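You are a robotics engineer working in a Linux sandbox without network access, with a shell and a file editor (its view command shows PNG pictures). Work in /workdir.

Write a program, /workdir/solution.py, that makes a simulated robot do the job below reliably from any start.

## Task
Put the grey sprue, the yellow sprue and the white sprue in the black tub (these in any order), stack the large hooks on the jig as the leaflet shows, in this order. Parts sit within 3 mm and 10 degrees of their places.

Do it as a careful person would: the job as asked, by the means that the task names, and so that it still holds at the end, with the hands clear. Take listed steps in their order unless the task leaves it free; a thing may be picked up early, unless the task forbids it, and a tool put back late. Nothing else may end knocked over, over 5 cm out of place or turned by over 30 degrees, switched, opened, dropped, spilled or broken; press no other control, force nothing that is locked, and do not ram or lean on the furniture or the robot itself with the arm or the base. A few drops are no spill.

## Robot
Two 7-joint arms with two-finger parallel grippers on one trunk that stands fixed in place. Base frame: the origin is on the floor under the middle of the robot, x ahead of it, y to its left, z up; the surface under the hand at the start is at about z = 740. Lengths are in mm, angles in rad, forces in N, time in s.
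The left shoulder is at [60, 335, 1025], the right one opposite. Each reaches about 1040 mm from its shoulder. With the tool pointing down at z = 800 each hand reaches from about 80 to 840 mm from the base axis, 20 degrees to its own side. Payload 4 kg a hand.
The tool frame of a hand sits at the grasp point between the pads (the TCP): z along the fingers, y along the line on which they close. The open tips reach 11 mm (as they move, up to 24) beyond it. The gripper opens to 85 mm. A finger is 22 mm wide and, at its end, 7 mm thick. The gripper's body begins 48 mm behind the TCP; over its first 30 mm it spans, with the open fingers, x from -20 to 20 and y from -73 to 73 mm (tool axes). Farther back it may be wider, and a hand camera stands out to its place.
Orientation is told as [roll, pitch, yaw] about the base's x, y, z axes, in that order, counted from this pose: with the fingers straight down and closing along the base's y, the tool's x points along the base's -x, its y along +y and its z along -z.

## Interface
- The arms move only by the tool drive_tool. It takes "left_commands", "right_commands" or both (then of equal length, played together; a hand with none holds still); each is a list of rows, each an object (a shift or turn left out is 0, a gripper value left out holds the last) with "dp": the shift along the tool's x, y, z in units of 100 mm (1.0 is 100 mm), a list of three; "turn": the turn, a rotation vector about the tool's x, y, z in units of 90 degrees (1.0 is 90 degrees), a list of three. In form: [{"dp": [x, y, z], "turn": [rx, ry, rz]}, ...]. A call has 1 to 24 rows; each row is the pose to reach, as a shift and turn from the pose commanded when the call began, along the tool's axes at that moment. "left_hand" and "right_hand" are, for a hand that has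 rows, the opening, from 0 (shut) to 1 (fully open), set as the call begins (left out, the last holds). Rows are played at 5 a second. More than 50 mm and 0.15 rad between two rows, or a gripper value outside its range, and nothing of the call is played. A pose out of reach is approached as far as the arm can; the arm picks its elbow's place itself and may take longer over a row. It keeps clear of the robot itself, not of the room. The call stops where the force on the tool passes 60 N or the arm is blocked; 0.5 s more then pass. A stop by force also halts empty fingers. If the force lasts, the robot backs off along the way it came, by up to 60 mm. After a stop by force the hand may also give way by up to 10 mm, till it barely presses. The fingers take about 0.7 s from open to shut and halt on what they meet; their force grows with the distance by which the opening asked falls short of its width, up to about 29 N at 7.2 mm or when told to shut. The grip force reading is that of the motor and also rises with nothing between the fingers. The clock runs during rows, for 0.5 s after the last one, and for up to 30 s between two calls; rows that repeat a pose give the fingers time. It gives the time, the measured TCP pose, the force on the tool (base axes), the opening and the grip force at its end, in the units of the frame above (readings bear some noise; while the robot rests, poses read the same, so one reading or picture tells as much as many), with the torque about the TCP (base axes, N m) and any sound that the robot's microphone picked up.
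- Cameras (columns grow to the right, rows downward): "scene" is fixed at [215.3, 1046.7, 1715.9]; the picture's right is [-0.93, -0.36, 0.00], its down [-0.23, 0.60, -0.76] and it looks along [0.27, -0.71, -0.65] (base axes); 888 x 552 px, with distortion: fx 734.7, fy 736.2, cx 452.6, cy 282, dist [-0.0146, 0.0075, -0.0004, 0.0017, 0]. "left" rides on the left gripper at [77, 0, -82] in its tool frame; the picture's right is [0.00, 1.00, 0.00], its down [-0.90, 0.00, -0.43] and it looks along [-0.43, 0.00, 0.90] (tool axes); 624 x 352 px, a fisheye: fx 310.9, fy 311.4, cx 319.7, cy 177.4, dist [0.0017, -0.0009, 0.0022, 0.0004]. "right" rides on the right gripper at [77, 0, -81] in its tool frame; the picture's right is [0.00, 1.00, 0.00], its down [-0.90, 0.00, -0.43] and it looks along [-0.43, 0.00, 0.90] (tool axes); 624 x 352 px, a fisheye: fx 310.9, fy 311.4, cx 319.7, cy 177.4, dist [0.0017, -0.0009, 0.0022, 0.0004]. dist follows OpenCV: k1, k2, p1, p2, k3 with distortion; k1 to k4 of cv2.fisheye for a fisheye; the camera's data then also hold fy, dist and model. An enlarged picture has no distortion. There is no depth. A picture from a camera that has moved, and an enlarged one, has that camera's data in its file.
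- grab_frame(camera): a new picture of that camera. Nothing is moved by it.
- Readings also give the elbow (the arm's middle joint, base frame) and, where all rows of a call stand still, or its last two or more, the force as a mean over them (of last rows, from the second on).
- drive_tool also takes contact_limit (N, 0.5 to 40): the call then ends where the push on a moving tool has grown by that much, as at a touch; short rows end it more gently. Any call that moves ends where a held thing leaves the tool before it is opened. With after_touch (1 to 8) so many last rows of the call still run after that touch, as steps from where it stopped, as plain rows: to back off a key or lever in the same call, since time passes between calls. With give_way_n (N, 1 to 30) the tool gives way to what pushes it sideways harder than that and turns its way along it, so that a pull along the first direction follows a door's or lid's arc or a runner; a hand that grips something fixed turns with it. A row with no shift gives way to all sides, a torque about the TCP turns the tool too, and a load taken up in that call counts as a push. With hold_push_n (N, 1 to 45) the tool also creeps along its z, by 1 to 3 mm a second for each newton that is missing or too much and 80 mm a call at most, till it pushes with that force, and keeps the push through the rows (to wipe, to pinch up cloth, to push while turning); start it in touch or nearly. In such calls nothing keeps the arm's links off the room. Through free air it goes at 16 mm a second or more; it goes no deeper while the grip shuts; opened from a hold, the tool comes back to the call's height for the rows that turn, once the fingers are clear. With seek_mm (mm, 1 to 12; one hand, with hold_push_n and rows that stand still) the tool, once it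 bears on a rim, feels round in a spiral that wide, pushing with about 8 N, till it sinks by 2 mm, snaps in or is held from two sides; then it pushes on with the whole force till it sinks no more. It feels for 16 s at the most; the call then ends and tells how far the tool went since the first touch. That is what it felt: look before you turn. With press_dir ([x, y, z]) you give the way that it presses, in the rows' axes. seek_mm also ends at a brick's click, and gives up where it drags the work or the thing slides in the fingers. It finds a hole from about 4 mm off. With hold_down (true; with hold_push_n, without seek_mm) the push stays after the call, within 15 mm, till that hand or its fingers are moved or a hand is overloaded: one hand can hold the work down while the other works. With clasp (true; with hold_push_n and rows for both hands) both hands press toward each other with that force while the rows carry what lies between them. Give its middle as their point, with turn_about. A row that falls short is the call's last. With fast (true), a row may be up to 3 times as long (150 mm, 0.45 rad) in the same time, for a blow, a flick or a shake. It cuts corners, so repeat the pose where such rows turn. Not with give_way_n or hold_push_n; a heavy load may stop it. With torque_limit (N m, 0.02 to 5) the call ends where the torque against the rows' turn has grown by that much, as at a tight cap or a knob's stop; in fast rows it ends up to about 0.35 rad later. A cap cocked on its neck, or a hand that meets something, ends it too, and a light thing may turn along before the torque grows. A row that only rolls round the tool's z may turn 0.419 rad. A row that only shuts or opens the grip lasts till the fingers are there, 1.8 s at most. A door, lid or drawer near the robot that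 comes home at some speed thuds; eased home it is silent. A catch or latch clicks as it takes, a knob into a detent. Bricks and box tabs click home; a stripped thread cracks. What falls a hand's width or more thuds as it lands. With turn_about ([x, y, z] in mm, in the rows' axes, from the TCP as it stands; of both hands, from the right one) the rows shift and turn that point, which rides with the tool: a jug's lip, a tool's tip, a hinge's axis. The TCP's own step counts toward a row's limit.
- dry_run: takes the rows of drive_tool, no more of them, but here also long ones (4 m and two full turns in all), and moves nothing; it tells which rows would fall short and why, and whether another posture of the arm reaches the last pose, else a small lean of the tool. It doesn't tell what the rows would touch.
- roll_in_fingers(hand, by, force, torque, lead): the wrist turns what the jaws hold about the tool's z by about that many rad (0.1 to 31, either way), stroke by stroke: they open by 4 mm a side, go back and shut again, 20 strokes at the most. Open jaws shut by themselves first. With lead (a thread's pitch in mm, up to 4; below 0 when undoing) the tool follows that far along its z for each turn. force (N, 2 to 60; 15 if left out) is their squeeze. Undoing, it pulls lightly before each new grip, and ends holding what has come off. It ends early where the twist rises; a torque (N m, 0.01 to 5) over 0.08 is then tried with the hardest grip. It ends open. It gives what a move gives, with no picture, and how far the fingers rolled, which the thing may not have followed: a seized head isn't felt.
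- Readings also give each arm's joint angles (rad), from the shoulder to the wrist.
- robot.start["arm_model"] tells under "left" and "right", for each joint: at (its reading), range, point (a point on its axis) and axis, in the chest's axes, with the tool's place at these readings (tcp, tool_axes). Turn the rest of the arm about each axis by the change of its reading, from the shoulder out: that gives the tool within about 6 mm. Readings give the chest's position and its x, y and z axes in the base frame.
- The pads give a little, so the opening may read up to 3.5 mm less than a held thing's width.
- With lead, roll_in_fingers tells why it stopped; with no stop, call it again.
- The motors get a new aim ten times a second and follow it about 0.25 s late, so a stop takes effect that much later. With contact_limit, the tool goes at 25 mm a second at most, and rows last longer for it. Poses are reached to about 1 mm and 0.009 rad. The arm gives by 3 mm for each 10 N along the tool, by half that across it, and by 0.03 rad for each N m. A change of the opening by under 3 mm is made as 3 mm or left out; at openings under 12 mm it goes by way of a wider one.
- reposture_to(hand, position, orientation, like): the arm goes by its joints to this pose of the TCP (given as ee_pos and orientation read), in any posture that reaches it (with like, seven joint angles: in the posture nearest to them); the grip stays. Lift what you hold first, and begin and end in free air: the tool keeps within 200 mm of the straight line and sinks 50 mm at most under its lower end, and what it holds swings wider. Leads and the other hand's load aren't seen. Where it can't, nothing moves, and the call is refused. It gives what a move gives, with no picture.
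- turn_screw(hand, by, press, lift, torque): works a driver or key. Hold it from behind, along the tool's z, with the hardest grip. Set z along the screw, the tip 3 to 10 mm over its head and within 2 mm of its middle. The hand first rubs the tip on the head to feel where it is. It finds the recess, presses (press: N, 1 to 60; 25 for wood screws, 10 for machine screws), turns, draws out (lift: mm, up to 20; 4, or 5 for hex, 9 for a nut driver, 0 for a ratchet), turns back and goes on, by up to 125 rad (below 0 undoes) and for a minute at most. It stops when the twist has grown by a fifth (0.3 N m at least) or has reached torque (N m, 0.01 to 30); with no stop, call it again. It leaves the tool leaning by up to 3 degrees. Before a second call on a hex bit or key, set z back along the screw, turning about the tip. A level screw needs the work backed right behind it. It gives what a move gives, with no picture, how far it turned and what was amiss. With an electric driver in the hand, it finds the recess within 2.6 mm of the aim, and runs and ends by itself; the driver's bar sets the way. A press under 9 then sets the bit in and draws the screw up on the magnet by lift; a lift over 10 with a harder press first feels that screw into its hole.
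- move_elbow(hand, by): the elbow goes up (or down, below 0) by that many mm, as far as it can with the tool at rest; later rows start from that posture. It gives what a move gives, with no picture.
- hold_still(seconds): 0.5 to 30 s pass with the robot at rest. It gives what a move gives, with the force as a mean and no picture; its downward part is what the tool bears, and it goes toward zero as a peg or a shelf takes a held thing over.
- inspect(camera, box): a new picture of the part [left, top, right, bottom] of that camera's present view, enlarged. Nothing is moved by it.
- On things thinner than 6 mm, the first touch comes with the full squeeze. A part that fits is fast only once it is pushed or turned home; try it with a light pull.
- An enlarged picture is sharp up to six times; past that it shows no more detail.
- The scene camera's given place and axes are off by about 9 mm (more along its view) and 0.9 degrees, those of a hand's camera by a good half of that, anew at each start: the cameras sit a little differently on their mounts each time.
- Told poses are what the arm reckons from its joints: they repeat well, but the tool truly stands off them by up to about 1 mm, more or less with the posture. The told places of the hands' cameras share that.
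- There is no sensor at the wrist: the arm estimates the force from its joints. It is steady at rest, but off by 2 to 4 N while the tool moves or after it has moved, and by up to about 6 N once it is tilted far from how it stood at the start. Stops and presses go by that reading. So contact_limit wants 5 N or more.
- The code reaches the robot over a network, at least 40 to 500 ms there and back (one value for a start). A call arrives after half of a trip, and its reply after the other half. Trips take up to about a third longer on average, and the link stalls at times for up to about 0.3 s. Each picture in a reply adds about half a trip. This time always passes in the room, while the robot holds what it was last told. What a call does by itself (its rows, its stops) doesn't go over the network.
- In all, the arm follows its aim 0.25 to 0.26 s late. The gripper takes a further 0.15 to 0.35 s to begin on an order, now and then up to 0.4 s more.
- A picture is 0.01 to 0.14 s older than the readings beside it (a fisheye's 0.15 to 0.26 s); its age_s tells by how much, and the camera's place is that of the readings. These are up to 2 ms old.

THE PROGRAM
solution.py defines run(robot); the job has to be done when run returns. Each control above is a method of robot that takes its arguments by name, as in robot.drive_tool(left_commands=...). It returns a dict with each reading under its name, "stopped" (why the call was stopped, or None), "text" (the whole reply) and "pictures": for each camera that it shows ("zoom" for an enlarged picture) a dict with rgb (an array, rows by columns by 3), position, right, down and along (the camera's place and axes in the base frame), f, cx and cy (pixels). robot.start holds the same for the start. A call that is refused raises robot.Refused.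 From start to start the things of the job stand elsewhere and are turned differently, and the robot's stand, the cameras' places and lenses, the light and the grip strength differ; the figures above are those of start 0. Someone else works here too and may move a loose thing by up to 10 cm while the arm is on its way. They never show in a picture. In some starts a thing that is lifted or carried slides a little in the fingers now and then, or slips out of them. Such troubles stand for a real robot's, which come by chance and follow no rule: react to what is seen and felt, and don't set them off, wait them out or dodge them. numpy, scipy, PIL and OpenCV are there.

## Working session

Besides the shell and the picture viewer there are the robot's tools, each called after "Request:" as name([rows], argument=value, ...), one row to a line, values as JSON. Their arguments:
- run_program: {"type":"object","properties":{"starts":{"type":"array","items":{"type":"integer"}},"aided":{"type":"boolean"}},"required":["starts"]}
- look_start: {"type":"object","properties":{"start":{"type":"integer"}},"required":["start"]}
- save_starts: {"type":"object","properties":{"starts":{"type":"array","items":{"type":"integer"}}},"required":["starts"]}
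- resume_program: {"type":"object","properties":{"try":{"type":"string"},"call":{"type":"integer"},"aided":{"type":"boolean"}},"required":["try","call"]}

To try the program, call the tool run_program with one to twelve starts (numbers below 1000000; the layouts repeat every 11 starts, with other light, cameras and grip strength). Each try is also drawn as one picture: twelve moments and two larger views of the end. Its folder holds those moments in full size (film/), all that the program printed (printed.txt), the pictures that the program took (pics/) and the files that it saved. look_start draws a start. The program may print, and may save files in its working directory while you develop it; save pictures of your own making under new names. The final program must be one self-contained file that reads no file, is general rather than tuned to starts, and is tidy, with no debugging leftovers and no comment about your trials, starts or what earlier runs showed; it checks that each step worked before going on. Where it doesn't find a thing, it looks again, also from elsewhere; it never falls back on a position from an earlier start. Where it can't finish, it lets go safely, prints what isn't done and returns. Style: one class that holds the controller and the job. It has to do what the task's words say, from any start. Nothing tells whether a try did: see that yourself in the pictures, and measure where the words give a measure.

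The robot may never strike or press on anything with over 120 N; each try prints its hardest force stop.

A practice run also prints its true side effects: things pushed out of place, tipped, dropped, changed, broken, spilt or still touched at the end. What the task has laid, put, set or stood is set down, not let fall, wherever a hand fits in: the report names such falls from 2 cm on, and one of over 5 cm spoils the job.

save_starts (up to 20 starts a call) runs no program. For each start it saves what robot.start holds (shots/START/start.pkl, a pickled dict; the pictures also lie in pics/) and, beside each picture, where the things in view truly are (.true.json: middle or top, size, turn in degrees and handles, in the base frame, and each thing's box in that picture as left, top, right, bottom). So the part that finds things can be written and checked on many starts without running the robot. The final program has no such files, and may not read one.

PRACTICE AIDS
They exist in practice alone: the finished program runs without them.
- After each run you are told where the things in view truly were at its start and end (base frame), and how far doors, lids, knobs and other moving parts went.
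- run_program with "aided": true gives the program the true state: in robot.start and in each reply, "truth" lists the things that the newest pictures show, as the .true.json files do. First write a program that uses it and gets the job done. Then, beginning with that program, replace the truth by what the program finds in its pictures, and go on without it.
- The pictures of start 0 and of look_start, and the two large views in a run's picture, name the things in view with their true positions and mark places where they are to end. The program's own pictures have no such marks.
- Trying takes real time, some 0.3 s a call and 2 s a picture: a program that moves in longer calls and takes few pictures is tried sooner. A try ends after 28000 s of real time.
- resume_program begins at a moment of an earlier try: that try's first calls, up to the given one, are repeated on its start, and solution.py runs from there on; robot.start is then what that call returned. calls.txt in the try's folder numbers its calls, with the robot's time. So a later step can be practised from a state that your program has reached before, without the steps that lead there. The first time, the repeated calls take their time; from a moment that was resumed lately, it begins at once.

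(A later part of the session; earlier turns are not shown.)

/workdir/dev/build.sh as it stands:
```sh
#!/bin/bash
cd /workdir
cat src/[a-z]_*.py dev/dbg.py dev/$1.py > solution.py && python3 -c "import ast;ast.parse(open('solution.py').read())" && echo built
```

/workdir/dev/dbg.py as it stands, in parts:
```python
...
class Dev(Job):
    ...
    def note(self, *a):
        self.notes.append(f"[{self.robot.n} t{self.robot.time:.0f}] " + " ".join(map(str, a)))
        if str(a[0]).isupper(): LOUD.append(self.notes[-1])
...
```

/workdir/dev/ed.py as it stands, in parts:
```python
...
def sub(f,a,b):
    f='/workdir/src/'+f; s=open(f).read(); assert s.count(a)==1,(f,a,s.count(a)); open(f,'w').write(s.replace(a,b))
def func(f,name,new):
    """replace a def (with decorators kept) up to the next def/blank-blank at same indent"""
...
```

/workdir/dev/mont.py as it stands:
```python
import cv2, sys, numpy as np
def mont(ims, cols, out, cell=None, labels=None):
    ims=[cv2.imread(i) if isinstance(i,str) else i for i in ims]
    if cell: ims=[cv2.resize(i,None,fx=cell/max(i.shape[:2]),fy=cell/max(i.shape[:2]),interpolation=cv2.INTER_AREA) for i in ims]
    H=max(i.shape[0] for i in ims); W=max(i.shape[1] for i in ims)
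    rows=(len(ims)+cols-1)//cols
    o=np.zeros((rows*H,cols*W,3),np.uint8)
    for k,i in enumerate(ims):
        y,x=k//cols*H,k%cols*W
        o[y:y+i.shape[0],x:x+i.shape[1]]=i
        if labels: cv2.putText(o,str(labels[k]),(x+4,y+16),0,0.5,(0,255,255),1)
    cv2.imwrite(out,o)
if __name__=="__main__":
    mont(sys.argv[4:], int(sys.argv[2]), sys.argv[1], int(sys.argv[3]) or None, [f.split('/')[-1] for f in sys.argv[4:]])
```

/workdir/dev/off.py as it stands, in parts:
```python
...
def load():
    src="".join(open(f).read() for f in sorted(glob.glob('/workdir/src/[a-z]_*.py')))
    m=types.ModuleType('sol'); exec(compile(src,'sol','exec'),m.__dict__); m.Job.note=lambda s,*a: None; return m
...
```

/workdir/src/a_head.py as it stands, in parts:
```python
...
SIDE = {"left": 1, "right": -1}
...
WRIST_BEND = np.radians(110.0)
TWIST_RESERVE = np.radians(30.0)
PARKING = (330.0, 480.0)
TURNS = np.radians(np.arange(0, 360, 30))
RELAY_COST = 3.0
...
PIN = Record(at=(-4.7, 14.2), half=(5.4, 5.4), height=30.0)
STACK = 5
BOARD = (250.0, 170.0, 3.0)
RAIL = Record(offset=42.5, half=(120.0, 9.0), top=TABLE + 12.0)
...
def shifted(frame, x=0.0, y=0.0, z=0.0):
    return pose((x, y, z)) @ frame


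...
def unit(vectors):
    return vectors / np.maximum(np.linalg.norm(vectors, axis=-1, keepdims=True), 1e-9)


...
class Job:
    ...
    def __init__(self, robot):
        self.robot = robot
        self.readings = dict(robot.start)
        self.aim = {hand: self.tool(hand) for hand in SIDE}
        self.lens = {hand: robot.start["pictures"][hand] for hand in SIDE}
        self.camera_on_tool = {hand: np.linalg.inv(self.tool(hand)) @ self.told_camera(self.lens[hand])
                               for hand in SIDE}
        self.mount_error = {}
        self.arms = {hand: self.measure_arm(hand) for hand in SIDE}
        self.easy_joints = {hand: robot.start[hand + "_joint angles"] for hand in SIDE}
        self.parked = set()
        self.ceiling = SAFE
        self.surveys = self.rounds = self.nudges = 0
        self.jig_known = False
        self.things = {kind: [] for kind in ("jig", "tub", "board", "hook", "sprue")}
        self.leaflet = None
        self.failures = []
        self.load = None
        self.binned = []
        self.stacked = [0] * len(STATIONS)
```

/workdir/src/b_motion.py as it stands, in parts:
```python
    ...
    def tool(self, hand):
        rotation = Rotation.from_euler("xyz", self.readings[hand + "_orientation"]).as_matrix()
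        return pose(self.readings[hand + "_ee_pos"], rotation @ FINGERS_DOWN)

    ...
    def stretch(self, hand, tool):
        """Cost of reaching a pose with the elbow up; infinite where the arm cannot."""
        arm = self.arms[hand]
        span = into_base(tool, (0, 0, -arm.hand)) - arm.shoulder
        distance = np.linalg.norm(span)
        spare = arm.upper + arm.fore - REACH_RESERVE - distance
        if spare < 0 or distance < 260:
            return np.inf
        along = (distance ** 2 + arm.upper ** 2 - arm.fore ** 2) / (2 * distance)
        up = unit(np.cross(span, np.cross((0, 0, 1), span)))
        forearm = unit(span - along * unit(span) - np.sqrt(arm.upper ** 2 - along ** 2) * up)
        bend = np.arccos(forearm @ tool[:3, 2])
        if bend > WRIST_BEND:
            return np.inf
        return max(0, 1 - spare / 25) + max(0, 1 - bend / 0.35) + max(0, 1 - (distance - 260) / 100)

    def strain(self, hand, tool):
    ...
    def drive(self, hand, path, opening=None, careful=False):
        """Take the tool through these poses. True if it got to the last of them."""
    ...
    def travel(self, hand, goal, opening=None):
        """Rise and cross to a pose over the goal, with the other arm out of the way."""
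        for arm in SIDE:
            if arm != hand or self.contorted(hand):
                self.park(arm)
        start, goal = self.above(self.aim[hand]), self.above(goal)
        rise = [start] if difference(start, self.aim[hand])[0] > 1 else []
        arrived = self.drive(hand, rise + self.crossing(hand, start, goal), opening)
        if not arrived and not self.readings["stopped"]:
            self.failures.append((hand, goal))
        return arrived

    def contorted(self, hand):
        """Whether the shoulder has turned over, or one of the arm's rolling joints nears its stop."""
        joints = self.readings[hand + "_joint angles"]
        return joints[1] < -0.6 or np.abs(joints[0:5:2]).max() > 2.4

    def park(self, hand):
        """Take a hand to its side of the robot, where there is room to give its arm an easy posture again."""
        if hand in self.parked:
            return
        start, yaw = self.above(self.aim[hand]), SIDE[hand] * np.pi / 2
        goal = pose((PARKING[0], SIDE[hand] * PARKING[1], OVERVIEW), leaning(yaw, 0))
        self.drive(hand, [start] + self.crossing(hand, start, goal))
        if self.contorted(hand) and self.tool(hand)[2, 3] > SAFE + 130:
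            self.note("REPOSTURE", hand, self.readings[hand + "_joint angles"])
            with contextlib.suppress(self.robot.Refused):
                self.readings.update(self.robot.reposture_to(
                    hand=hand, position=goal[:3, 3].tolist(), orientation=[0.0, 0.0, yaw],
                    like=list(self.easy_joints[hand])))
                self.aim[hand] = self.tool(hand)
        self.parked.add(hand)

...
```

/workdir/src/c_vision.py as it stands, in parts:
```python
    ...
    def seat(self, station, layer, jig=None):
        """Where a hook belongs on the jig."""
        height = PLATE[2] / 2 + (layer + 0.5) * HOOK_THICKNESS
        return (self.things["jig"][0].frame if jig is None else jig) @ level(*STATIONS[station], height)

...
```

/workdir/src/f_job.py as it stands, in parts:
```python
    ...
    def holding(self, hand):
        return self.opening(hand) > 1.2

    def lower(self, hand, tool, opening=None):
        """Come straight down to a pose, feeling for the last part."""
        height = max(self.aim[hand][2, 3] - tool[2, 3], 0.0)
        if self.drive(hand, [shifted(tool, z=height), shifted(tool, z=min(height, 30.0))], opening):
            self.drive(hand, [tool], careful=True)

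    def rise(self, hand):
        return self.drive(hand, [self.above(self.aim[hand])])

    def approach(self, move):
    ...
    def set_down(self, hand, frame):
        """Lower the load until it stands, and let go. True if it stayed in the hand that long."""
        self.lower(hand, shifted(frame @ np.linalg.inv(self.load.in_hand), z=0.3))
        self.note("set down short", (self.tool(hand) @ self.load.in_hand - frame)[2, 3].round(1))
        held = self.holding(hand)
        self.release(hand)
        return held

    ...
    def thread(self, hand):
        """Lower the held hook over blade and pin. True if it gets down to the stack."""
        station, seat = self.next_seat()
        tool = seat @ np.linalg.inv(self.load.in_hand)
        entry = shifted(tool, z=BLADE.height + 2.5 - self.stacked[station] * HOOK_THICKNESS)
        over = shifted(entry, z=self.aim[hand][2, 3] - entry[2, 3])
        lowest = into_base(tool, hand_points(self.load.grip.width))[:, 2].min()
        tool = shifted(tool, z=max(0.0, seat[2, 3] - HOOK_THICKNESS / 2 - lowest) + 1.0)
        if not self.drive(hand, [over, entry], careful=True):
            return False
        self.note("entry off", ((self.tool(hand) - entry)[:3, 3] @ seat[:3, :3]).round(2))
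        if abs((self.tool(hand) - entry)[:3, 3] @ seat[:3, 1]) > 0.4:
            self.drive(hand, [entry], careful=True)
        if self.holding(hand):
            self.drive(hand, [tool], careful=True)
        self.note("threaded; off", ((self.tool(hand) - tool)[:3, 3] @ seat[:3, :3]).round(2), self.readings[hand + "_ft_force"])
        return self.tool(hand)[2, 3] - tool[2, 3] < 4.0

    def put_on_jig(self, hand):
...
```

```bash
cd /workdir; grep "plate\|entry\|threaded\|calib\|plan " runs/023_start50/notes.txt | cut -c1-170; cat dev/off.py; python3 - <<'E'
import pickle,sys,types
sys.path.insert(0,'/workdir')
d=pickle.load(open('/workdir/runs/023_start50/log.pkl','rb'))
for e in d['log']:
    if e['call'] in (309,314,324): print(e['call'],[ {k:v for k,v in t.items() if k!='box'} for t in e['truth'] if 'jig' in str(t) or max(t.get('middle',[0,0,0])[2:])>775])
E
```

```text
[20 t40] calibrated right [  0.52   0.82 -11.48   0.29   0.    -0.76] 5 8 0.4 [753.5 753.5] 0.16
[32 t64] calibrated left [-1.35 -1.64 -3.69  0.29 -0.94  0.09] 5 10 0.32 [753.3 753.3 753.4] 0.16
[51 t116] sprue plan right True 5.0 -18 2.0
[72 t170] sprue plan right True 5.0 0 1.2
[93 t230] sprue plan right True 5.0 -9 1.4
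[113 t288] plan left True 53.3 0 False 0.3
[119 t298] plate 0.69 1.0 [-0.33  0.46 -0.17] [402.13 186.79 746.5 ] -92.01
[120 t300] entry off [ 0.1  -0.08 -0.87]
[121 t302] threaded; off [-0.08 -0.48 -0.18] [-0.2, -0.3, 0.4]
[130 t318] plan left True 53.3 0 False 0.3
[137 t334] plate 0.46 1.0 [ 0.01 -0.31 -0.42] [401.22 186.17 746.31] -92.08
[138 t336] entry off [ 0.53  0.01 -0.38]
[139 t338] threaded; off [-0.05 -0.31 -0.27] [-0.7, 0.0, -0.5]
[148 t354] plan left True 53.3 0 False 0.3
[155 t370] plate 0.68 1.0 [-0.29  0.14 -0.23] [401.6  186.51 746.15] -91.99
[156 t372] entry off [-0.2  -0.48  0.01]
[158 t375] threaded; off [-0.01  0.03  0.47] [0.0, 0.1, -0.4]
[168 t396] plan left True 53.3 0 False 0.3
[174 t407] plate 0.46 1.0 [ 0.01 -0.14 -0.42] [401.02 186.09 746.16] -92.08
[175 t409] entry off [-0.13 -0.41 -0.3 ]
[177 t412] threaded; off [-0.64 -0.03  0.25] [1.2, 1.0, 0.2]
[187 t434] plan left True 38.7 0 False 0.8
[193 t445] plate 0.79 1.0 [ 0.08 -0.73 -0.98] [400.64 187.78 745.68] -92.04
[194 t447] entry off [ 0.6   0.47 -0.61]
[196 t450] threaded; off [ 0.11  0.35 -0.16] [2.4, 0.7, 0.6]
[205 t468] plan left True 38.7 0 False 0.8
[211 t481] plate 0.79 0.99 [-0.71 -1.36 -0.38] [400.01 187.13 746.35] -92.13
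[212 t483] entry off [0.15 0.74 0.31]
[214 t486] threaded; off [ 0.68 -0.24  0.03] [3.3, -0.5, -0.5]
[224 t508] plan left True 38.7 0 False 0.8
[230 t520] plate 0.79 1.0 [-1.44 -0.4  -1.31] [400.54 187.85 745.7 ] -92.07
[231 t522] entry off [-0.19 -0.43  0.27]
[234 t527] threaded; off [-0.01 -0.45  8.52] [0.1, 0.8, -1.5]
[236 t528] plate 0.8 1.0 [ 0.09  0.25 -0.31] [400.79 187.75 745.38] -92.09
[237 t531] entry off [-0.07  0.17  0.05]
[238 t532] threaded; off [-0.08  0.47 -0.26] [0.6, 0.3, -0.2]
[248 t554] plan left True 38.7 0 False 0.8
[254 t565] plate 0.8 1.0 [-0.85 -1.07 -0.63] [400.29 187.32 746.41] -91.91
[255 t568] entry off [-0.17  0.51 -0.69]
[257 t571] threaded; off [0.14 0.32 0.11] [2.9, 1.1, 1.5]
[267 t594] plan right True 38.7 0 False 1.1
[276 t616] plate 0.79 1.0 [-2.12 -1.36  0.31] [399.7  188.33 747.15] -92.26
[277 t618] entry off [ 0.02 -0.28  0.28]
[278 t620] threaded; off [-0.49 -0.    0.5 ] [0.8, -1.0, -0.9]
[288 t642] plan left False 38.7 36 False 6.6
[303 t680] plan left True 38.7 0 False 0.8
[309 t691] plate 0.81 1.0 [ 0.52 -0.04 -1.44] [400.06 187.41 746.55] -92.09
[310 t694] entry off [ 0.13 -0.28 -0.66]
[312 t697] threaded; off [0.01 0.22 5.62] [-0.1, 0.2, 0.6]
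[314 t698] plate 0.81 1.0 [ 0.12 -0.13  0.01] [399.92 187.29 746.56] -92.12
[315 t700] entry off [-0.07 -0.09  0.02]
[317 t704] threaded; off [0.22 0.43 5.44] [0.3, 0.1, -0.9]
[324 t720] plate 0.81 1.0 [-0.62 -1.12  0.05] [400.45 187.08 746.66] -92.13
[325 t722] entry off [-0.07 -0.15  0.44]
[326 t724] threaded; off [0.32 0.26 0.19] [1.0, -0.4, 0.7]
import pickle, sys, types, time, json, numpy as np, cv2, glob
sys.path.insert(0,'/workdir/dev')
from mont import mont
np.set_printoptions(suppress=True, linewidth=200)
def load():
    src="".join(open(f).read() for f in sorted(glob.glob('/workdir/src/[a-z]_*.py')))
    m=types.ModuleType('sol'); exec(compile(src,'sol','exec'),m.__dict__); m.Job.note=lambda s,*a: None; return m
def job(m, s):
    r=types.SimpleNamespace(start=pickle.load(open(f'/workdir/shots/{s%11}/start.pkl','rb')))
    return m.Job(r)
def truth(s):
    L,T=pickle.load(open(f'/workdir/runs/007_start{s%11+11}/log.pkl','rb')); o=[]
    for t in T:
        if t not in o: o.append(t)
    return o
def run_of(m, folder):
    D=pickle.load(open(folder+'/log.pkl','rb'))
    j=m.Job(types.SimpleNamespace(start=D['start'])); j.mount_error=D['mount']
    files=sorted(glob.glob(folder+'/pics/*_zoom.png'))
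    assert len(files)==len(D['log']),(len(files),len(D['log']))
    for l,f in zip(D['log'],files): l['file']=f
    return j,D['log']
def view(j,l):
    p=json.load(open(l['file'][:-3]+'json')); p['rgb']=cv2.imread(l['file'])[...,::-1]
    v=j.make_view(l['hand'],p,l['opening']); v.call=l['call']; return v
def survey_runs(): return ['/workdir/runs/008_start0']+[f'/workdir/runs/009_start{s}' for s in range(1,11)]
def bgr(v): return np.ascontiguousarray(np.clip(v.rgb[...,::-1],0,255).astype(np.uint8))
def crop(j,v,p,half=45,size=200):
    c=j.project(v,np.array(p,float)); d=np.linalg.norm(j.camera(v)[:3,3]-p); h=max(8,int(half*v.f/d))
    im=cv2.getRectSubPix(bgr(v),(2*h,2*h),(float(c[0]),float(c[1]))); return cv2.resize(im,(size,size),interpolation=cv2.INTER_CUBIC)
309 [{'name': 'counting jig', 'centre': [401.0, 188.0, 762.0], 'size': [180.0, 85.0, 44.0], 'yaw': -92.0, 'tilt': 0, 'foot_top_z': [740.0, 784.0]}]
314 [{'name': 'counting jig', 'centre': [401.0, 188.0, 762.0], 'size': [180.0, 85.0, 44.0], 'yaw': -92.0, 'tilt': 0, 'foot_top_z': [740.0, 784.0]}]
324 [{'name': 'counting jig', 'centre': [401.0, 188.0, 762.0], 'size': [180.0, 85.0, 44.0], 'yaw': -92.0, 'tilt': 0, 'foot_top_z': [740.0, 784.0]}]
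```

```bash
cd /workdir; python3 - <<'E'
import pickle,glob,numpy as np
np.set_printoptions(suppress=True,linewidth=200,precision=2)
for f in sorted(glob.glob('shots/1??/start.pkl'),key=lambda f:int(f.split('/')[1])):
    s=pickle.load(open(f,'rb'))
    print(f.split('/')[1],np.array(s['left_joint angles']),np.array(s['right_joint angles']),np.round(s['left_ee_pos']),np.round(s['right_ee_pos']))
E
for r in runs/01[89]* runs/02[013]*; do echo $r $(grep -c "threaded; off" $r/notes.txt) $(grep -B1 "NOT THREADED" $r/notes.txt | grep "threaded; off" | sed 's/.*off //; s/] .*/]/' | tr '\n' ' '); done; grep -n "jig" runs/023_start41/printed.txt | head -3
```

```text
100 [-0.2   0.58 -0.87  1.44  0.44  1.33  2.45] [-0.05  0.53 -0.7   1.29  0.34  1.43  2.52] [512. 183. 997.] [ 519. -160. 1039.]
101 [ 0.41  0.45  0.71  1.55 -0.3   1.26 -2.8 ] [ 0.16  0.41 -0.56  1.41  0.22  1.38  2.41] [516. 356. 995.] [ 450.  -98. 1045.]
102 [-0.16  0.43 -0.61  1.48  0.25  1.31  2.68] [-0.47  0.56 -1.18  1.41  0.51  1.51  2.46] [ 496.  222. 1020.] [ 490. -234. 1060.]
103 [ 2.3  -0.79  1.38  1.6   0.78  1.68  2.25] [ 0.13  0.62 -0.61  1.22  0.34  1.4   2.44] [ 456.  295. 1056.] [ 534. -100. 1007.]
104 [ 0.51  0.48  0.86  1.52 -0.37  1.31 -2.75] [-0.1   0.34 -0.76  1.49  0.23  1.4   2.47] [ 520.  351. 1005.] [ 434. -153. 1062.]
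105 [ 0.45  0.63  1.01  1.43 -0.54  1.38 -2.57] [-0.    0.61 -0.7   1.35  0.39  1.32  2.44] [553. 391. 988.] [ 526. -134.  990.]
106 [-0.31  0.55 -0.79  1.37  0.39  1.38  2.66] [-0.37  0.57 -1.08  1.41  0.5   1.46  2.44] [ 535.  254. 1017.] [ 501. -211. 1040.]
107 [-0.66  0.52 -1.22  1.6   0.5   1.37  2.53] [ 0.24  0.37 -0.43  1.39  0.15  1.41  2.48] [ 465.  282. 1022.] [ 449. -102. 1060.]
108 [-0.52  0.47 -1.06  1.5   0.41  1.41  2.58] [ 0.14  0.37 -0.56  1.33  0.19  1.5   2.46] [ 477.  259. 1046.] [ 446. -112. 1087.]
109 [-0.07  0.55 -0.7   1.37  0.35  1.35  2.51] [-0.48  0.55 -1.18  1.4   0.51  1.52  2.47] [ 518.  166. 1011.] [ 489. -237. 1065.]
110 [-0.05  0.55 -0.7   1.33  0.35  1.39  2.51] [-0.23  0.57 -0.89  1.45  0.45  1.33  2.46] [ 519.  160. 1022.] [ 509. -191. 1000.]
111 [-0.11  0.36 -0.45  1.51  0.16  1.31  2.78] [-0.27  0.51 -0.89  1.4   0.4   1.42  2.52] [ 489.  240. 1029.] [ 503. -207. 1039.]
112 [ 0.72  0.41  1.18  1.51 -0.39  1.48 -2.68] [ 0.01  0.39 -0.69  1.49  0.24  1.35  2.42] [ 480.  356. 1066.] [ 442. -128. 1040.]
113 [-0.13  0.5  -0.73  1.34  0.33  1.43  2.55] [-0.19  0.3  -0.8   1.51  0.22  1.42  2.52] [ 512.  183. 1042.] [ 427. -173. 1075.]
114 [-0.32  0.39 -0.74  1.47  0.26  1.38  2.71] [ 0.01  0.57 -0.62  1.37  0.33  1.3   2.5 ] [ 482.  250. 1050.] [ 522. -148.  990.]
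115 [-0.85  0.69 -1.67  1.54  0.69  1.66  2.36] [ 0.29  0.39 -0.41  1.29  0.15  1.49  2.46] [ 445.  313. 1075.] [ 452.  -86. 1082.]
116 [-0.46  0.37 -0.89  1.45  0.29  1.46  2.71] [ 0.15  0.37 -0.56  1.32  0.19  1.5   2.45] [ 471.  270. 1075.] [ 447. -110. 1089.]
117 [-0.06  0.31 -0.69  1.43  0.2   1.47  2.51] [-0.55  0.58 -1.26  1.48  0.55  1.48  2.44] [ 434.  154. 1086.] [ 483. -250. 1044.]
118 [ 0.41  0.52  0.92  1.35 -0.41  1.47 -2.65] [ 0.16  0.39 -0.54  1.42  0.2   1.38  2.44] [ 536.  394. 1044.] [ 447. -105. 1048.]
119 [ 0.47  0.45  0.8   1.52 -0.33  1.31 -2.77] [-0.1   0.55 -0.78  1.29  0.38  1.45  2.49] [ 516.  356. 1010.] [ 518. -165. 1042.]
runs/018_start24 10
runs/018_start27 10
runs/019_start22 10
runs/019_start25 10
runs/019_start3 10
runs/019_start31 10
runs/020_start22
runs/021_start35 8
runs/021_start37 9
runs/021_start39 10
runs/021_start40 8
runs/023_start41 5
runs/023_start43 10
runs/023_start45 10
runs/023_start50 13 [-0.01 -0.45 8.52] [0.01 0.22 5.62] [0.22 0.43 5.44]
runs/023_start51 10
3:Not done: 5 hook(s) not seen on the jig.
5:6 left hand out of reach, approached as far as the arm can: ro; 7 REPOSTURE left 1.635, -0.983, 1.044, 1.932, 0.822, 1.761, 0.908; 36 REPOSTURE left 1.597, -0.92, 1.087, 1.934, 0.792, 1.703, 0.958; 40 REPOSTURE left 1.658, -0.993, 1.023, 1.934, 0.826, 1.791, 0.862; 46 REPOSTURE left 1.56, -0.859, 1.134, 1.936, 0.763, 1.641, 1.028; 50 REPOSTURE left 1.599, -0.93, 1.086, 1.936, 0.794, 1.703, 0.955; 60 left hand out of reach, approached as far as the arm can: ro; 61 REPOSTURE left 1.63, -0.967, 1.052, 1.927, 0.815, 1.756, 0.92; 63 left hand out of reach, approached as far as the arm can: ro; 64 REPOSTURE left 1.646, -0.995, 1.028, 1.939, 0.824, 1.778, 0.878; 68 NOT SEEN jig 1 0; 70 REPOSTURE left 1.609, -0.939, 1.077, 1.932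, 0.799, 1.721, 0.944; 72 left hand out of reach, approached as far as the arm can: ro; 73 REPOSTURE left 1.766, -1.131, 0.906, 1.932, 0.876, 1.951, 0.717; 75 left hand ogrep: runs/020_start22/notes.txt: No such file or directory
grep: runs/020_start22/notes.txt: No such file or directory
```

```bash
cd /workdir; cp -r src /tmp/src_v4; cd dev; cat > /tmp/e.py <<'E'
import sys; sys.path.insert(0,'/workdir/dev')
from ed import *
sub('a_head.py','PARKING = (330.0, 480.0)\n','PARKING = (380.0, 580.0)\nEASY_JOINTS = [-0.65, 0.3, 0.0, 1.65, 0.0, 1.2, 2.2]        # when parked with the elbow up\n')
sub('a_head.py','''        self.easy_joints = {hand: robot.start[hand + "_joint angles"] for hand in SIDE}\n''','')
sub('a_head.py','STACK = 5\n','WIGGLES = ((0, 0), (0, 0.8), (0, -0.8), (1.3, 0), (-1.3, 0))       # along and across the blade\nSTACK = 5\n')
sub('b_motion.py','''        forearm = unit(span - along * unit(span) - np.sqrt(arm.upper ** 2 - along ** 2) * up)
        bend = np.arccos(forearm @ tool[:3, 2])
        if bend > WRIST_BEND:
            return np.inf
        return max(0, 1 - spare / 25) + max(0, 1 - bend / 0.35) + max(0, 1 - (distance - 260) / 100)
''','''        elbow = along * unit(span) + np.sqrt(arm.upper ** 2 - along ** 2) * up
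        bend = np.arccos(unit(span - elbow) @ tool[:3, 2])
        if bend > WRIST_BEND:
            return np.inf
        margins = spare / 25, bend / 0.35, (distance - 260) / 100, elbow[:2] @ unit(span[:2]) / 80
        return sum(max(0, 1 - margin) for margin in margins)
''')
sub('b_motion.py','if arm != hand or self.contorted(hand):','if arm != hand or self.contorted(hand) and not self.load:')
func('b_motion.py','contorted','''
    def contorted(self, hand):
        """Whether the shoulder or the wrist has turned over, or one of the arm's rolling joints nears its stop."""
        joints = self.readings[hand + "_joint angles"]
        return min(joints[1], joints[5]) < -0.15 or np.abs(joints[0:5:2]).max() > 2.5
''')
sub('b_motion.py','''                    hand=hand, position=goal[:3, 3].tolist(), orientation=[0.0, 0.0, yaw],
                    like=list(self.easy_joints[hand])))
                self.aim[hand] = self.tool(hand)
''','''                    hand=hand, position=goal[:3, 3].tolist(), orientation=[0.0, 0.0, yaw], like=EASY_JOINTS))
                self.aim[hand] = self.tool(hand)
                self.note("REPOSTURED", hand, self.readings[hand + "_joint angles"])
''')
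func('f_job.py','lower','''
    def lower(self, hand, tool, opening=None):
        """Come straight down to a pose, feeling for the last part. True if that part was begun."""
        height = max(self.aim[hand][2, 3] - tool[2, 3], 0.0)
        near = self.drive(hand, [shifted(tool, z=height), shifted(tool, z=min(height, 30.0))], opening)
        if near:
            self.drive(hand, [tool], careful=True)
        return near
''')
sub('f_job.py','''        self.lower(hand, shifted(frame @ np.linalg.inv(self.load.in_hand), z=0.3))
''','''        tool = shifted(frame @ np.linalg.inv(self.load.in_hand), z=0.3)
        if not self.lower(hand, tool) and self.holding(hand):
            self.note("SET DOWN AGAIN")
            self.park(hand)
            self.travel(hand, tool)
            self.drive(hand, [tool], careful=True)
''')
sub('f_job.py','''        if self.holding(hand):
            self.drive(hand, [tool], careful=True)
        self.note("threaded; off", ((self.tool(hand) - tool)[:3, 3] @ seat[:3, :3]).round(2), self.readings[hand + "_ft_force"])
        return self.tool(hand)[2, 3] - tool[2, 3] < 4.0
''','''        for wiggle in WIGGLES:
            aside, height = seat[:2, :2] @ wiggle, self.aim[hand][2, 3] - tool[2, 3]
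            if self.holding(hand):
                self.drive(hand, [shifted(tool, *aside, height + 0.5), shifted(tool, *aside)], careful=True)
            self.note("threaded; off" if wiggle == (0, 0) else "WIGGLE", ((self.tool(hand) - tool)[:3, 3] @ seat[:3, :3]).round(2), self.readings[hand + "_ft_force"])
            if not tool[2, 3] + 4.0 < self.tool(hand)[2, 3] < entry[2, 3] - 4.0:        # not caught on the blade
                break
        return self.tool(hand)[2, 3] < tool[2, 3] + 4.0
''')
E
python3 /tmp/e.py; cd ..; sed -n '/def thread/,/def put_on_jig/p' src/f_job.py; python3 - <<'E'
import sys,glob,cv2,numpy as np
fs=[f'/workdir/shots/{s}/pics/000_scene.png' for s in range(100,112)]
ims=[cv2.resize(cv2.imread(f),(444,276),interpolation=cv2.INTER_AREA) for f in fs]
cv2.imwrite('/tmp/a.png',np.vstack([np.hstack(ims[k:k+3]) for k in range(0,12,3)]))
E
```

```text
    def thread(self, hand):
        """Lower the held hook over blade and pin. True if it gets down to the stack."""
        station, seat = self.next_seat()
        tool = seat @ np.linalg.inv(self.load.in_hand)
        entry = shifted(tool, z=BLADE.height + 2.5 - self.stacked[station] * HOOK_THICKNESS)
        over = shifted(entry, z=self.aim[hand][2, 3] - entry[2, 3])
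        lowest = into_base(tool, hand_points(self.load.grip.width))[:, 2].min()
        tool = shifted(tool, z=max(0.0, seat[2, 3] - HOOK_THICKNESS / 2 - lowest) + 1.0)
        if not self.drive(hand, [over, entry], careful=True):
            return False
        self.note("entry off", ((self.tool(hand) - entry)[:3, 3] @ seat[:3, :3]).round(2))
        if abs((self.tool(hand) - entry)[:3, 3] @ seat[:3, 1]) > 0.4:
            self.drive(hand, [entry], careful=True)
        for wiggle in WIGGLES:
            aside, height = seat[:2, :2] @ wiggle, self.aim[hand][2, 3] - tool[2, 3]
            if self.holding(hand):
                self.drive(hand, [shifted(tool, *aside, height + 0.5), shifted(tool, *aside)], careful=True)
            self.note("threaded; off" if wiggle == (0, 0) else "WIGGLE", ((self.tool(hand) - tool)[:3, 3] @ seat[:3, :3]).round(2), self.readings[hand + "_ft_force"])
            if not tool[2, 3] + 4.0 < self.tool(hand)[2, 3] < entry[2, 3] - 4.0:        # not caught on the blade
                break
        return self.tool(hand)[2, 3] < tool[2, 3] + 4.0

    def put_on_jig(self, hand):
```

View /tmp/a.png

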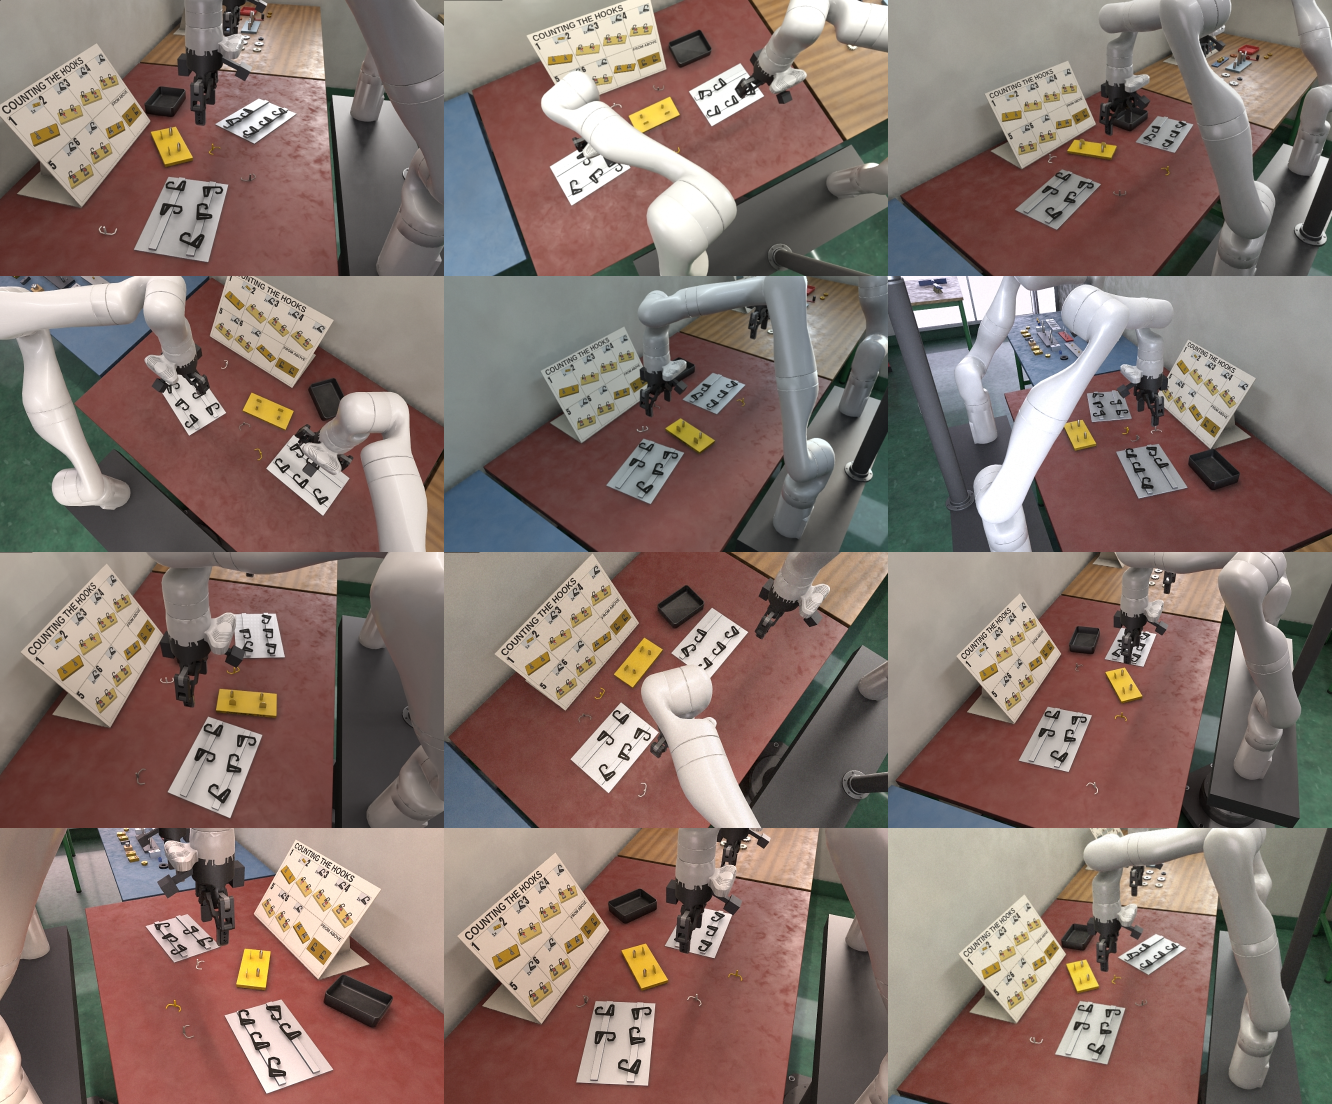

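```bash
cd /workdir; sed -i 's/shifted(tool, \*aside, height + 0.5)/shifted(tool, *aside, height)/' src/f_job.py; dev/build.sh x2
```

```text
built
```

Request:
run_program(starts=[41,103,50,101], aided=true)

```text
start 41: the program ran to its end; ended at 710 s after 286 calls; force stops 0; side effects: none; picture: runs/025_start41/film.png
truly, at the start (base frame, mm): grey sprue middle [769.0, 384.0, 751.0], turned -125.0 degrees; black tub top [781.0, -158.0, 744.0], turned -102.0 degrees; yellow sprue middle [789.0, 288.0, 751.0], turned 101.0 degrees; white sprue middle [464.0, 439.0, 751.0], turned 119.0 degrees; counting jig middle [759.0, 113.0, 762.0], turned 94.0 degrees; large hook middle [588.0, 467.0, 753.0], turned -104.0 degrees; large hook middle [580.0, 381.0, 753.0], turned -166.0 degrees; large hook middle [574.0, 308.0, 753.0], turned 103.0 degrees; large hook middle [676.0, 303.0, 753.0], turned -90.0 degrees; large hook middle [660.0, 394.0, 753.0], turned 91.0 degrees; large hook middle [571.0, -25.0, 753.0], turned -13.0 degrees; large hook middle [569.0, -108.0, 753.0], turned -6.0 degrees; large hook middle [571.0, -192.0, 753.0], turned -22.0 degrees; large hook middle [644.0, -38.0, 753.0], turned 158.0 degrees; large hook middle [654.0, -107.0, 753.0], turned 8.0 degrees; cooling board middle [608.0, -115.0, 746.0], turned -90.0 degrees
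truly, at the end (base frame, mm): grey sprue middle [800.0, -160.0, 755.0], turned 175.0 degrees; black tub top [781.0, -159.0, 744.0], turned -102.0 degrees; yellow sprue middle [791.0, -118.0, 755.0], turned 131.0 degrees; white sprue middle [759.0, -158.0, 755.0], turned -4.0 degrees; counting jig middle [759.0, 113.0, 762.0], turned 94.0 degrees; large hook middle [756.0, 160.0, 764.0], turned 93.0 degrees; large hook middle [756.0, 160.0, 767.0], turned 94.0 degrees; large hook middle [756.0, 159.0, 758.0], turned 93.0 degrees; large hook middle [756.0, 160.0, 755.0], turned 93.0 degrees; large hook middle [756.0, 159.0, 761.0], turned 93.0 degrees; large hook middle [761.0, 71.0, 758.0], turned 93.0 degrees; large hook middle [761.0, 71.0, 755.0], turned 94.0 degrees; large hook middle [761.0, 72.0, 767.0], turned 93.0 degrees; large hook middle [761.0, 71.0, 761.0], turned 93.0 degrees; large hook middle [761.0, 71.0, 764.0], turned 94.0 degrees; cooling board middle [625.0, 390.0, 746.0], turned -90.0 degrees
cpu 59 calls 286 time 709.4
1 REPOSTURE left 1.557, -0.696, 1.59, 1.667, 0.698, 1.489, 1.539; 2 REPOSTURED left -0.661, 0.258, 0.009, 1.644, -0.003, 1.237, 2.241; 286 END 3 5, 5

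start 103: the program ran to its end; ended at 633 s after 285 calls; force stops 0; side effects: none; picture: runs/025_start103/film.png
truly, at the start (base frame, mm): grey sprue middle [546.0, 138.0, 751.0], turned -29.0 degrees; black tub top [837.0, -50.0, 744.0], turned -124.0 degrees; yellow sprue middle [493.0, 30.0, 751.0], turned -126.0 degrees; white sprue middle [706.0, 370.0, 751.0], turned -158.0 degrees; counting jig middle [651.0, 105.0, 762.0], turned 104.0 degrees; large hook middle [487.0, 456.0, 753.0], turned -121.0 degrees; large hook middle [454.0, 377.0, 753.0], turned 177.0 degrees; large hook middle [426.0, 309.0, 753.0], turned 86.0 degrees; large hook middle [522.0, 273.0, 753.0], turned -107.0 degrees; large hook middle [534.0, 365.0, 753.0], turned 73.0 degrees; large hook middle [515.0, -59.0, 753.0], turned -14.0 degrees; large hook middle [513.0, -141.0, 753.0], turned -7.0 degrees; large hook middle [512.0, -226.0, 753.0], turned -23.0 degrees; large hook middle [589.0, -73.0, 753.0], turned 157.0 degrees; large hook middle [597.0, -143.0, 753.0], turned 6.0 degrees; cooling board middle [551.0, -150.0, 746.0], turned -91.0 degrees
truly, at the end (base frame, mm): grey sprue middle [815.0, -88.0, 755.0], turned 31.0 degrees; black tub top [837.0, -50.0, 744.0], turned -124.0 degrees; yellow sprue middle [819.0, -41.0, 755.0], turned -37.0 degrees; white sprue middle [860.0, -11.0, 755.0], turned 179.0 degrees; counting jig middle [651.0, 105.0, 762.0], turned 104.0 degrees; large hook middle [661.0, 64.0, 758.0], turned 103.0 degrees; large hook middle [640.0, 151.0, 764.0], turned 103.0 degrees; large hook middle [640.0, 150.0, 755.0], turned 103.0 degrees; large hook middle [661.0, 63.0, 755.0], turned 103.0 degrees; large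 hook middle [640.0, 151.0, 758.0], turned 103.0 degrees; large hook middle [640.0, 152.0, 761.0], turned 103.0 degrees; large hook middle [662.0, 62.0, 761.0], turned 106.0 degrees; large hook middle [639.0, 152.0, 767.0], turned 103.0 degrees; large hook middle [660.0, 64.0, 764.0], turned 103.0 degrees; large hook middle [660.0, 64.0, 767.0], turned 102.0 degrees; cooling board middle [499.0, 372.0, 746.0], turned -107.0 degrees
cpu 58 calls 285 time 632.5
1 REPOSTURE left 1.546, -0.705, 1.574, 1.67, 0.707, 1.491, 1.531; 2 REPOSTURED left -0.649, 0.26, 0.023, 1.642, -0.007, 1.237, 2.243; 285 END 3 5, 5

start 50: the program ran to its end; ended at 670 s after 299 calls; force stops 0; side effects: none; picture: runs/025_start50/film.png
truly, at the start (base frame, mm): grey sprue middle [596.0, 79.0, 751.0], turned -148.0 degrees; black tub top [747.0, -209.0, 744.0], turned -91.0 degrees; yellow sprue middle [583.0, 142.0, 751.0], turned -126.0 degrees; white sprue middle [694.0, 90.0, 751.0], turned -4.0 degrees; counting jig middle [401.0, 188.0, 762.0], turned -92.0 degrees; large hook middle [581.0, 443.0, 753.0], turned -119.0 degrees; large hook middle [551.0, 363.0, 753.0], turned 179.0 degrees; large hook middle [526.0, 294.0, 753.0], turned 88.0 degrees; large hook middle [623.0, 262.0, 753.0], turned -105.0 degrees; large hook middle [631.0, 354.0, 753.0], turned 75.0 degrees; large hook middle [535.0, -9.0, 753.0], turned -20.0 degrees; large hook middle [524.0, -91.0, 753.0], turned -12.0 degrees; large hook middle [516.0, -175.0, 753.0], turned -29.0 degrees; large hook middle [607.0, -31.0, 753.0], turned 152.0 degrees; large hook middle [608.0, -100.0, 753.0], turned 1.0 degrees; cooling board middle [562.0, -103.0, 746.0], turned -97.0 degrees
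truly, at the end (base frame, mm): grey sprue middle [749.0, -166.0, 755.0], turned 94.0 degrees; black tub top [747.0, -209.0, 744.0], turned -91.0 degrees; yellow sprue middle [769.0, -207.0, 755.0], turned 146.0 degrees; white sprue middle [747.0, -253.0, 755.0], turned 0.0 degrees; counting jig middle [390.0, 252.0, 762.0], turned -93.0 degrees; large hook middle [388.0, 205.0, 758.0], turned -93.0 degrees; large hook middle [387.0, 204.0, 767.0], turned -93.0 degrees; large hook middle [388.0, 205.0, 755.0], turned -93.0 degrees; large hook middle [392.0, 294.0, 755.0], turned -93.0 degrees; large hook middle [392.0, 294.0, 758.0], turned -93.0 degrees; large hook middle [392.0, 294.0, 761.0], turned -93.0 degrees; large hook middle [387.0, 204.0, 761.0], turned -93.0 degrees; large hook middle [387.0, 203.0, 764.0], turned -93.0 degrees; large hook middle [392.0, 293.0, 764.0], turned -91.0 degrees; large hook middle [392.0, 296.0, 767.0], turned -89.0 degrees; cooling board middle [596.0, 359.0, 746.0], turned -105.0 degrees
cpu 57 calls 299 time 669.7
47 NOT SEEN jig 2 0.02; 236 SLID 0.7 0.97 -3.4  0.3  1.3 -0.3 -3.8  0.  38.3; 299 END 3 5, 5

start 101: the program ran to its end; ended at 629 s after 289 calls; force stops 0; side effects: none; picture: runs/025_start101/film.png
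truly, at the start (base frame, mm): grey sprue middle [707.0, 97.0, 751.0], turned 63.0 degrees; black tub top [797.0, -91.0, 744.0], turned -91.0 degrees; yellow sprue middle [448.0, 159.0, 751.0], turned 72.0 degrees; white sprue middle [707.0, 285.0, 751.0], turned -91.0 degrees; counting jig middle [605.0, 165.0, 762.0], turned -90.0 degrees; large hook middle [486.0, 540.0, 753.0], turned -97.0 degrees; large hook middle [488.0, 453.0, 753.0], turned -159.0 degrees; large hook middle [490.0, 381.0, 753.0], turned 110.0 degrees; large hook middle [592.0, 387.0, 753.0], turned -83.0 degrees; large hook middle [566.0, 475.0, 753.0], turned 97.0 degrees; large hook middle [518.0, -48.0, 753.0], turned -9.0 degrees; large hook middle [523.0, -130.0, 753.0], turned -1.0 degrees; large hook middle [530.0, -214.0, 753.0], turned -18.0 degrees; large hook middle [592.0, -55.0, 753.0], turned 162.0 degrees; large hook middle [607.0, -123.0, 753.0], turned 12.0 degrees; cooling board middle [531.0, 467.0, 746.0], turned -83.0 degrees
truly, at the end (base frame, mm): grey sprue middle [796.0, -140.0, 755.0], turned 3.0 degrees; black tub top [797.0, -92.0, 744.0], turned -91.0 degrees; yellow sprue middle [780.0, -92.0, 755.0], turned 102.0 degrees; white sprue middle [796.0, -45.0, 755.0], turned -156.0 degrees; counting jig middle [605.0, 165.0, 762.0], turned -90.0 degrees; large hook middle [606.0, 118.0, 758.0], turned -90.0 degrees; large hook middle [605.0, 117.0, 767.0], turned -91.0 degrees; large hook middle [606.0, 208.0, 758.0], turned -90.0 degrees; large hook middle [606.0, 208.0, 755.0], turned -91.0 degrees; large hook middle [606.0, 118.0, 755.0], turned -90.0 degrees; large hook middle [605.0, 207.0, 761.0], turned -91.0 degrees; large hook middle [604.0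, 207.0, 764.0], turned -91.0 degrees; large hook middle [606.0, 207.0, 767.0], turned -91.0 degrees; large hook middle [604.0, 118.0, 761.0], turned -90.0 degrees; large hook middle [604.0, 117.0, 764.0], turned -90.0 degrees; cooling board middle [531.0, 467.0, 746.0], turned -83.0 degrees
cpu 57 calls 289 time 629.1
289 END 3 5, 5
```

```bash
cd /workdir; dev/build.sh x6
```

```text
built
```

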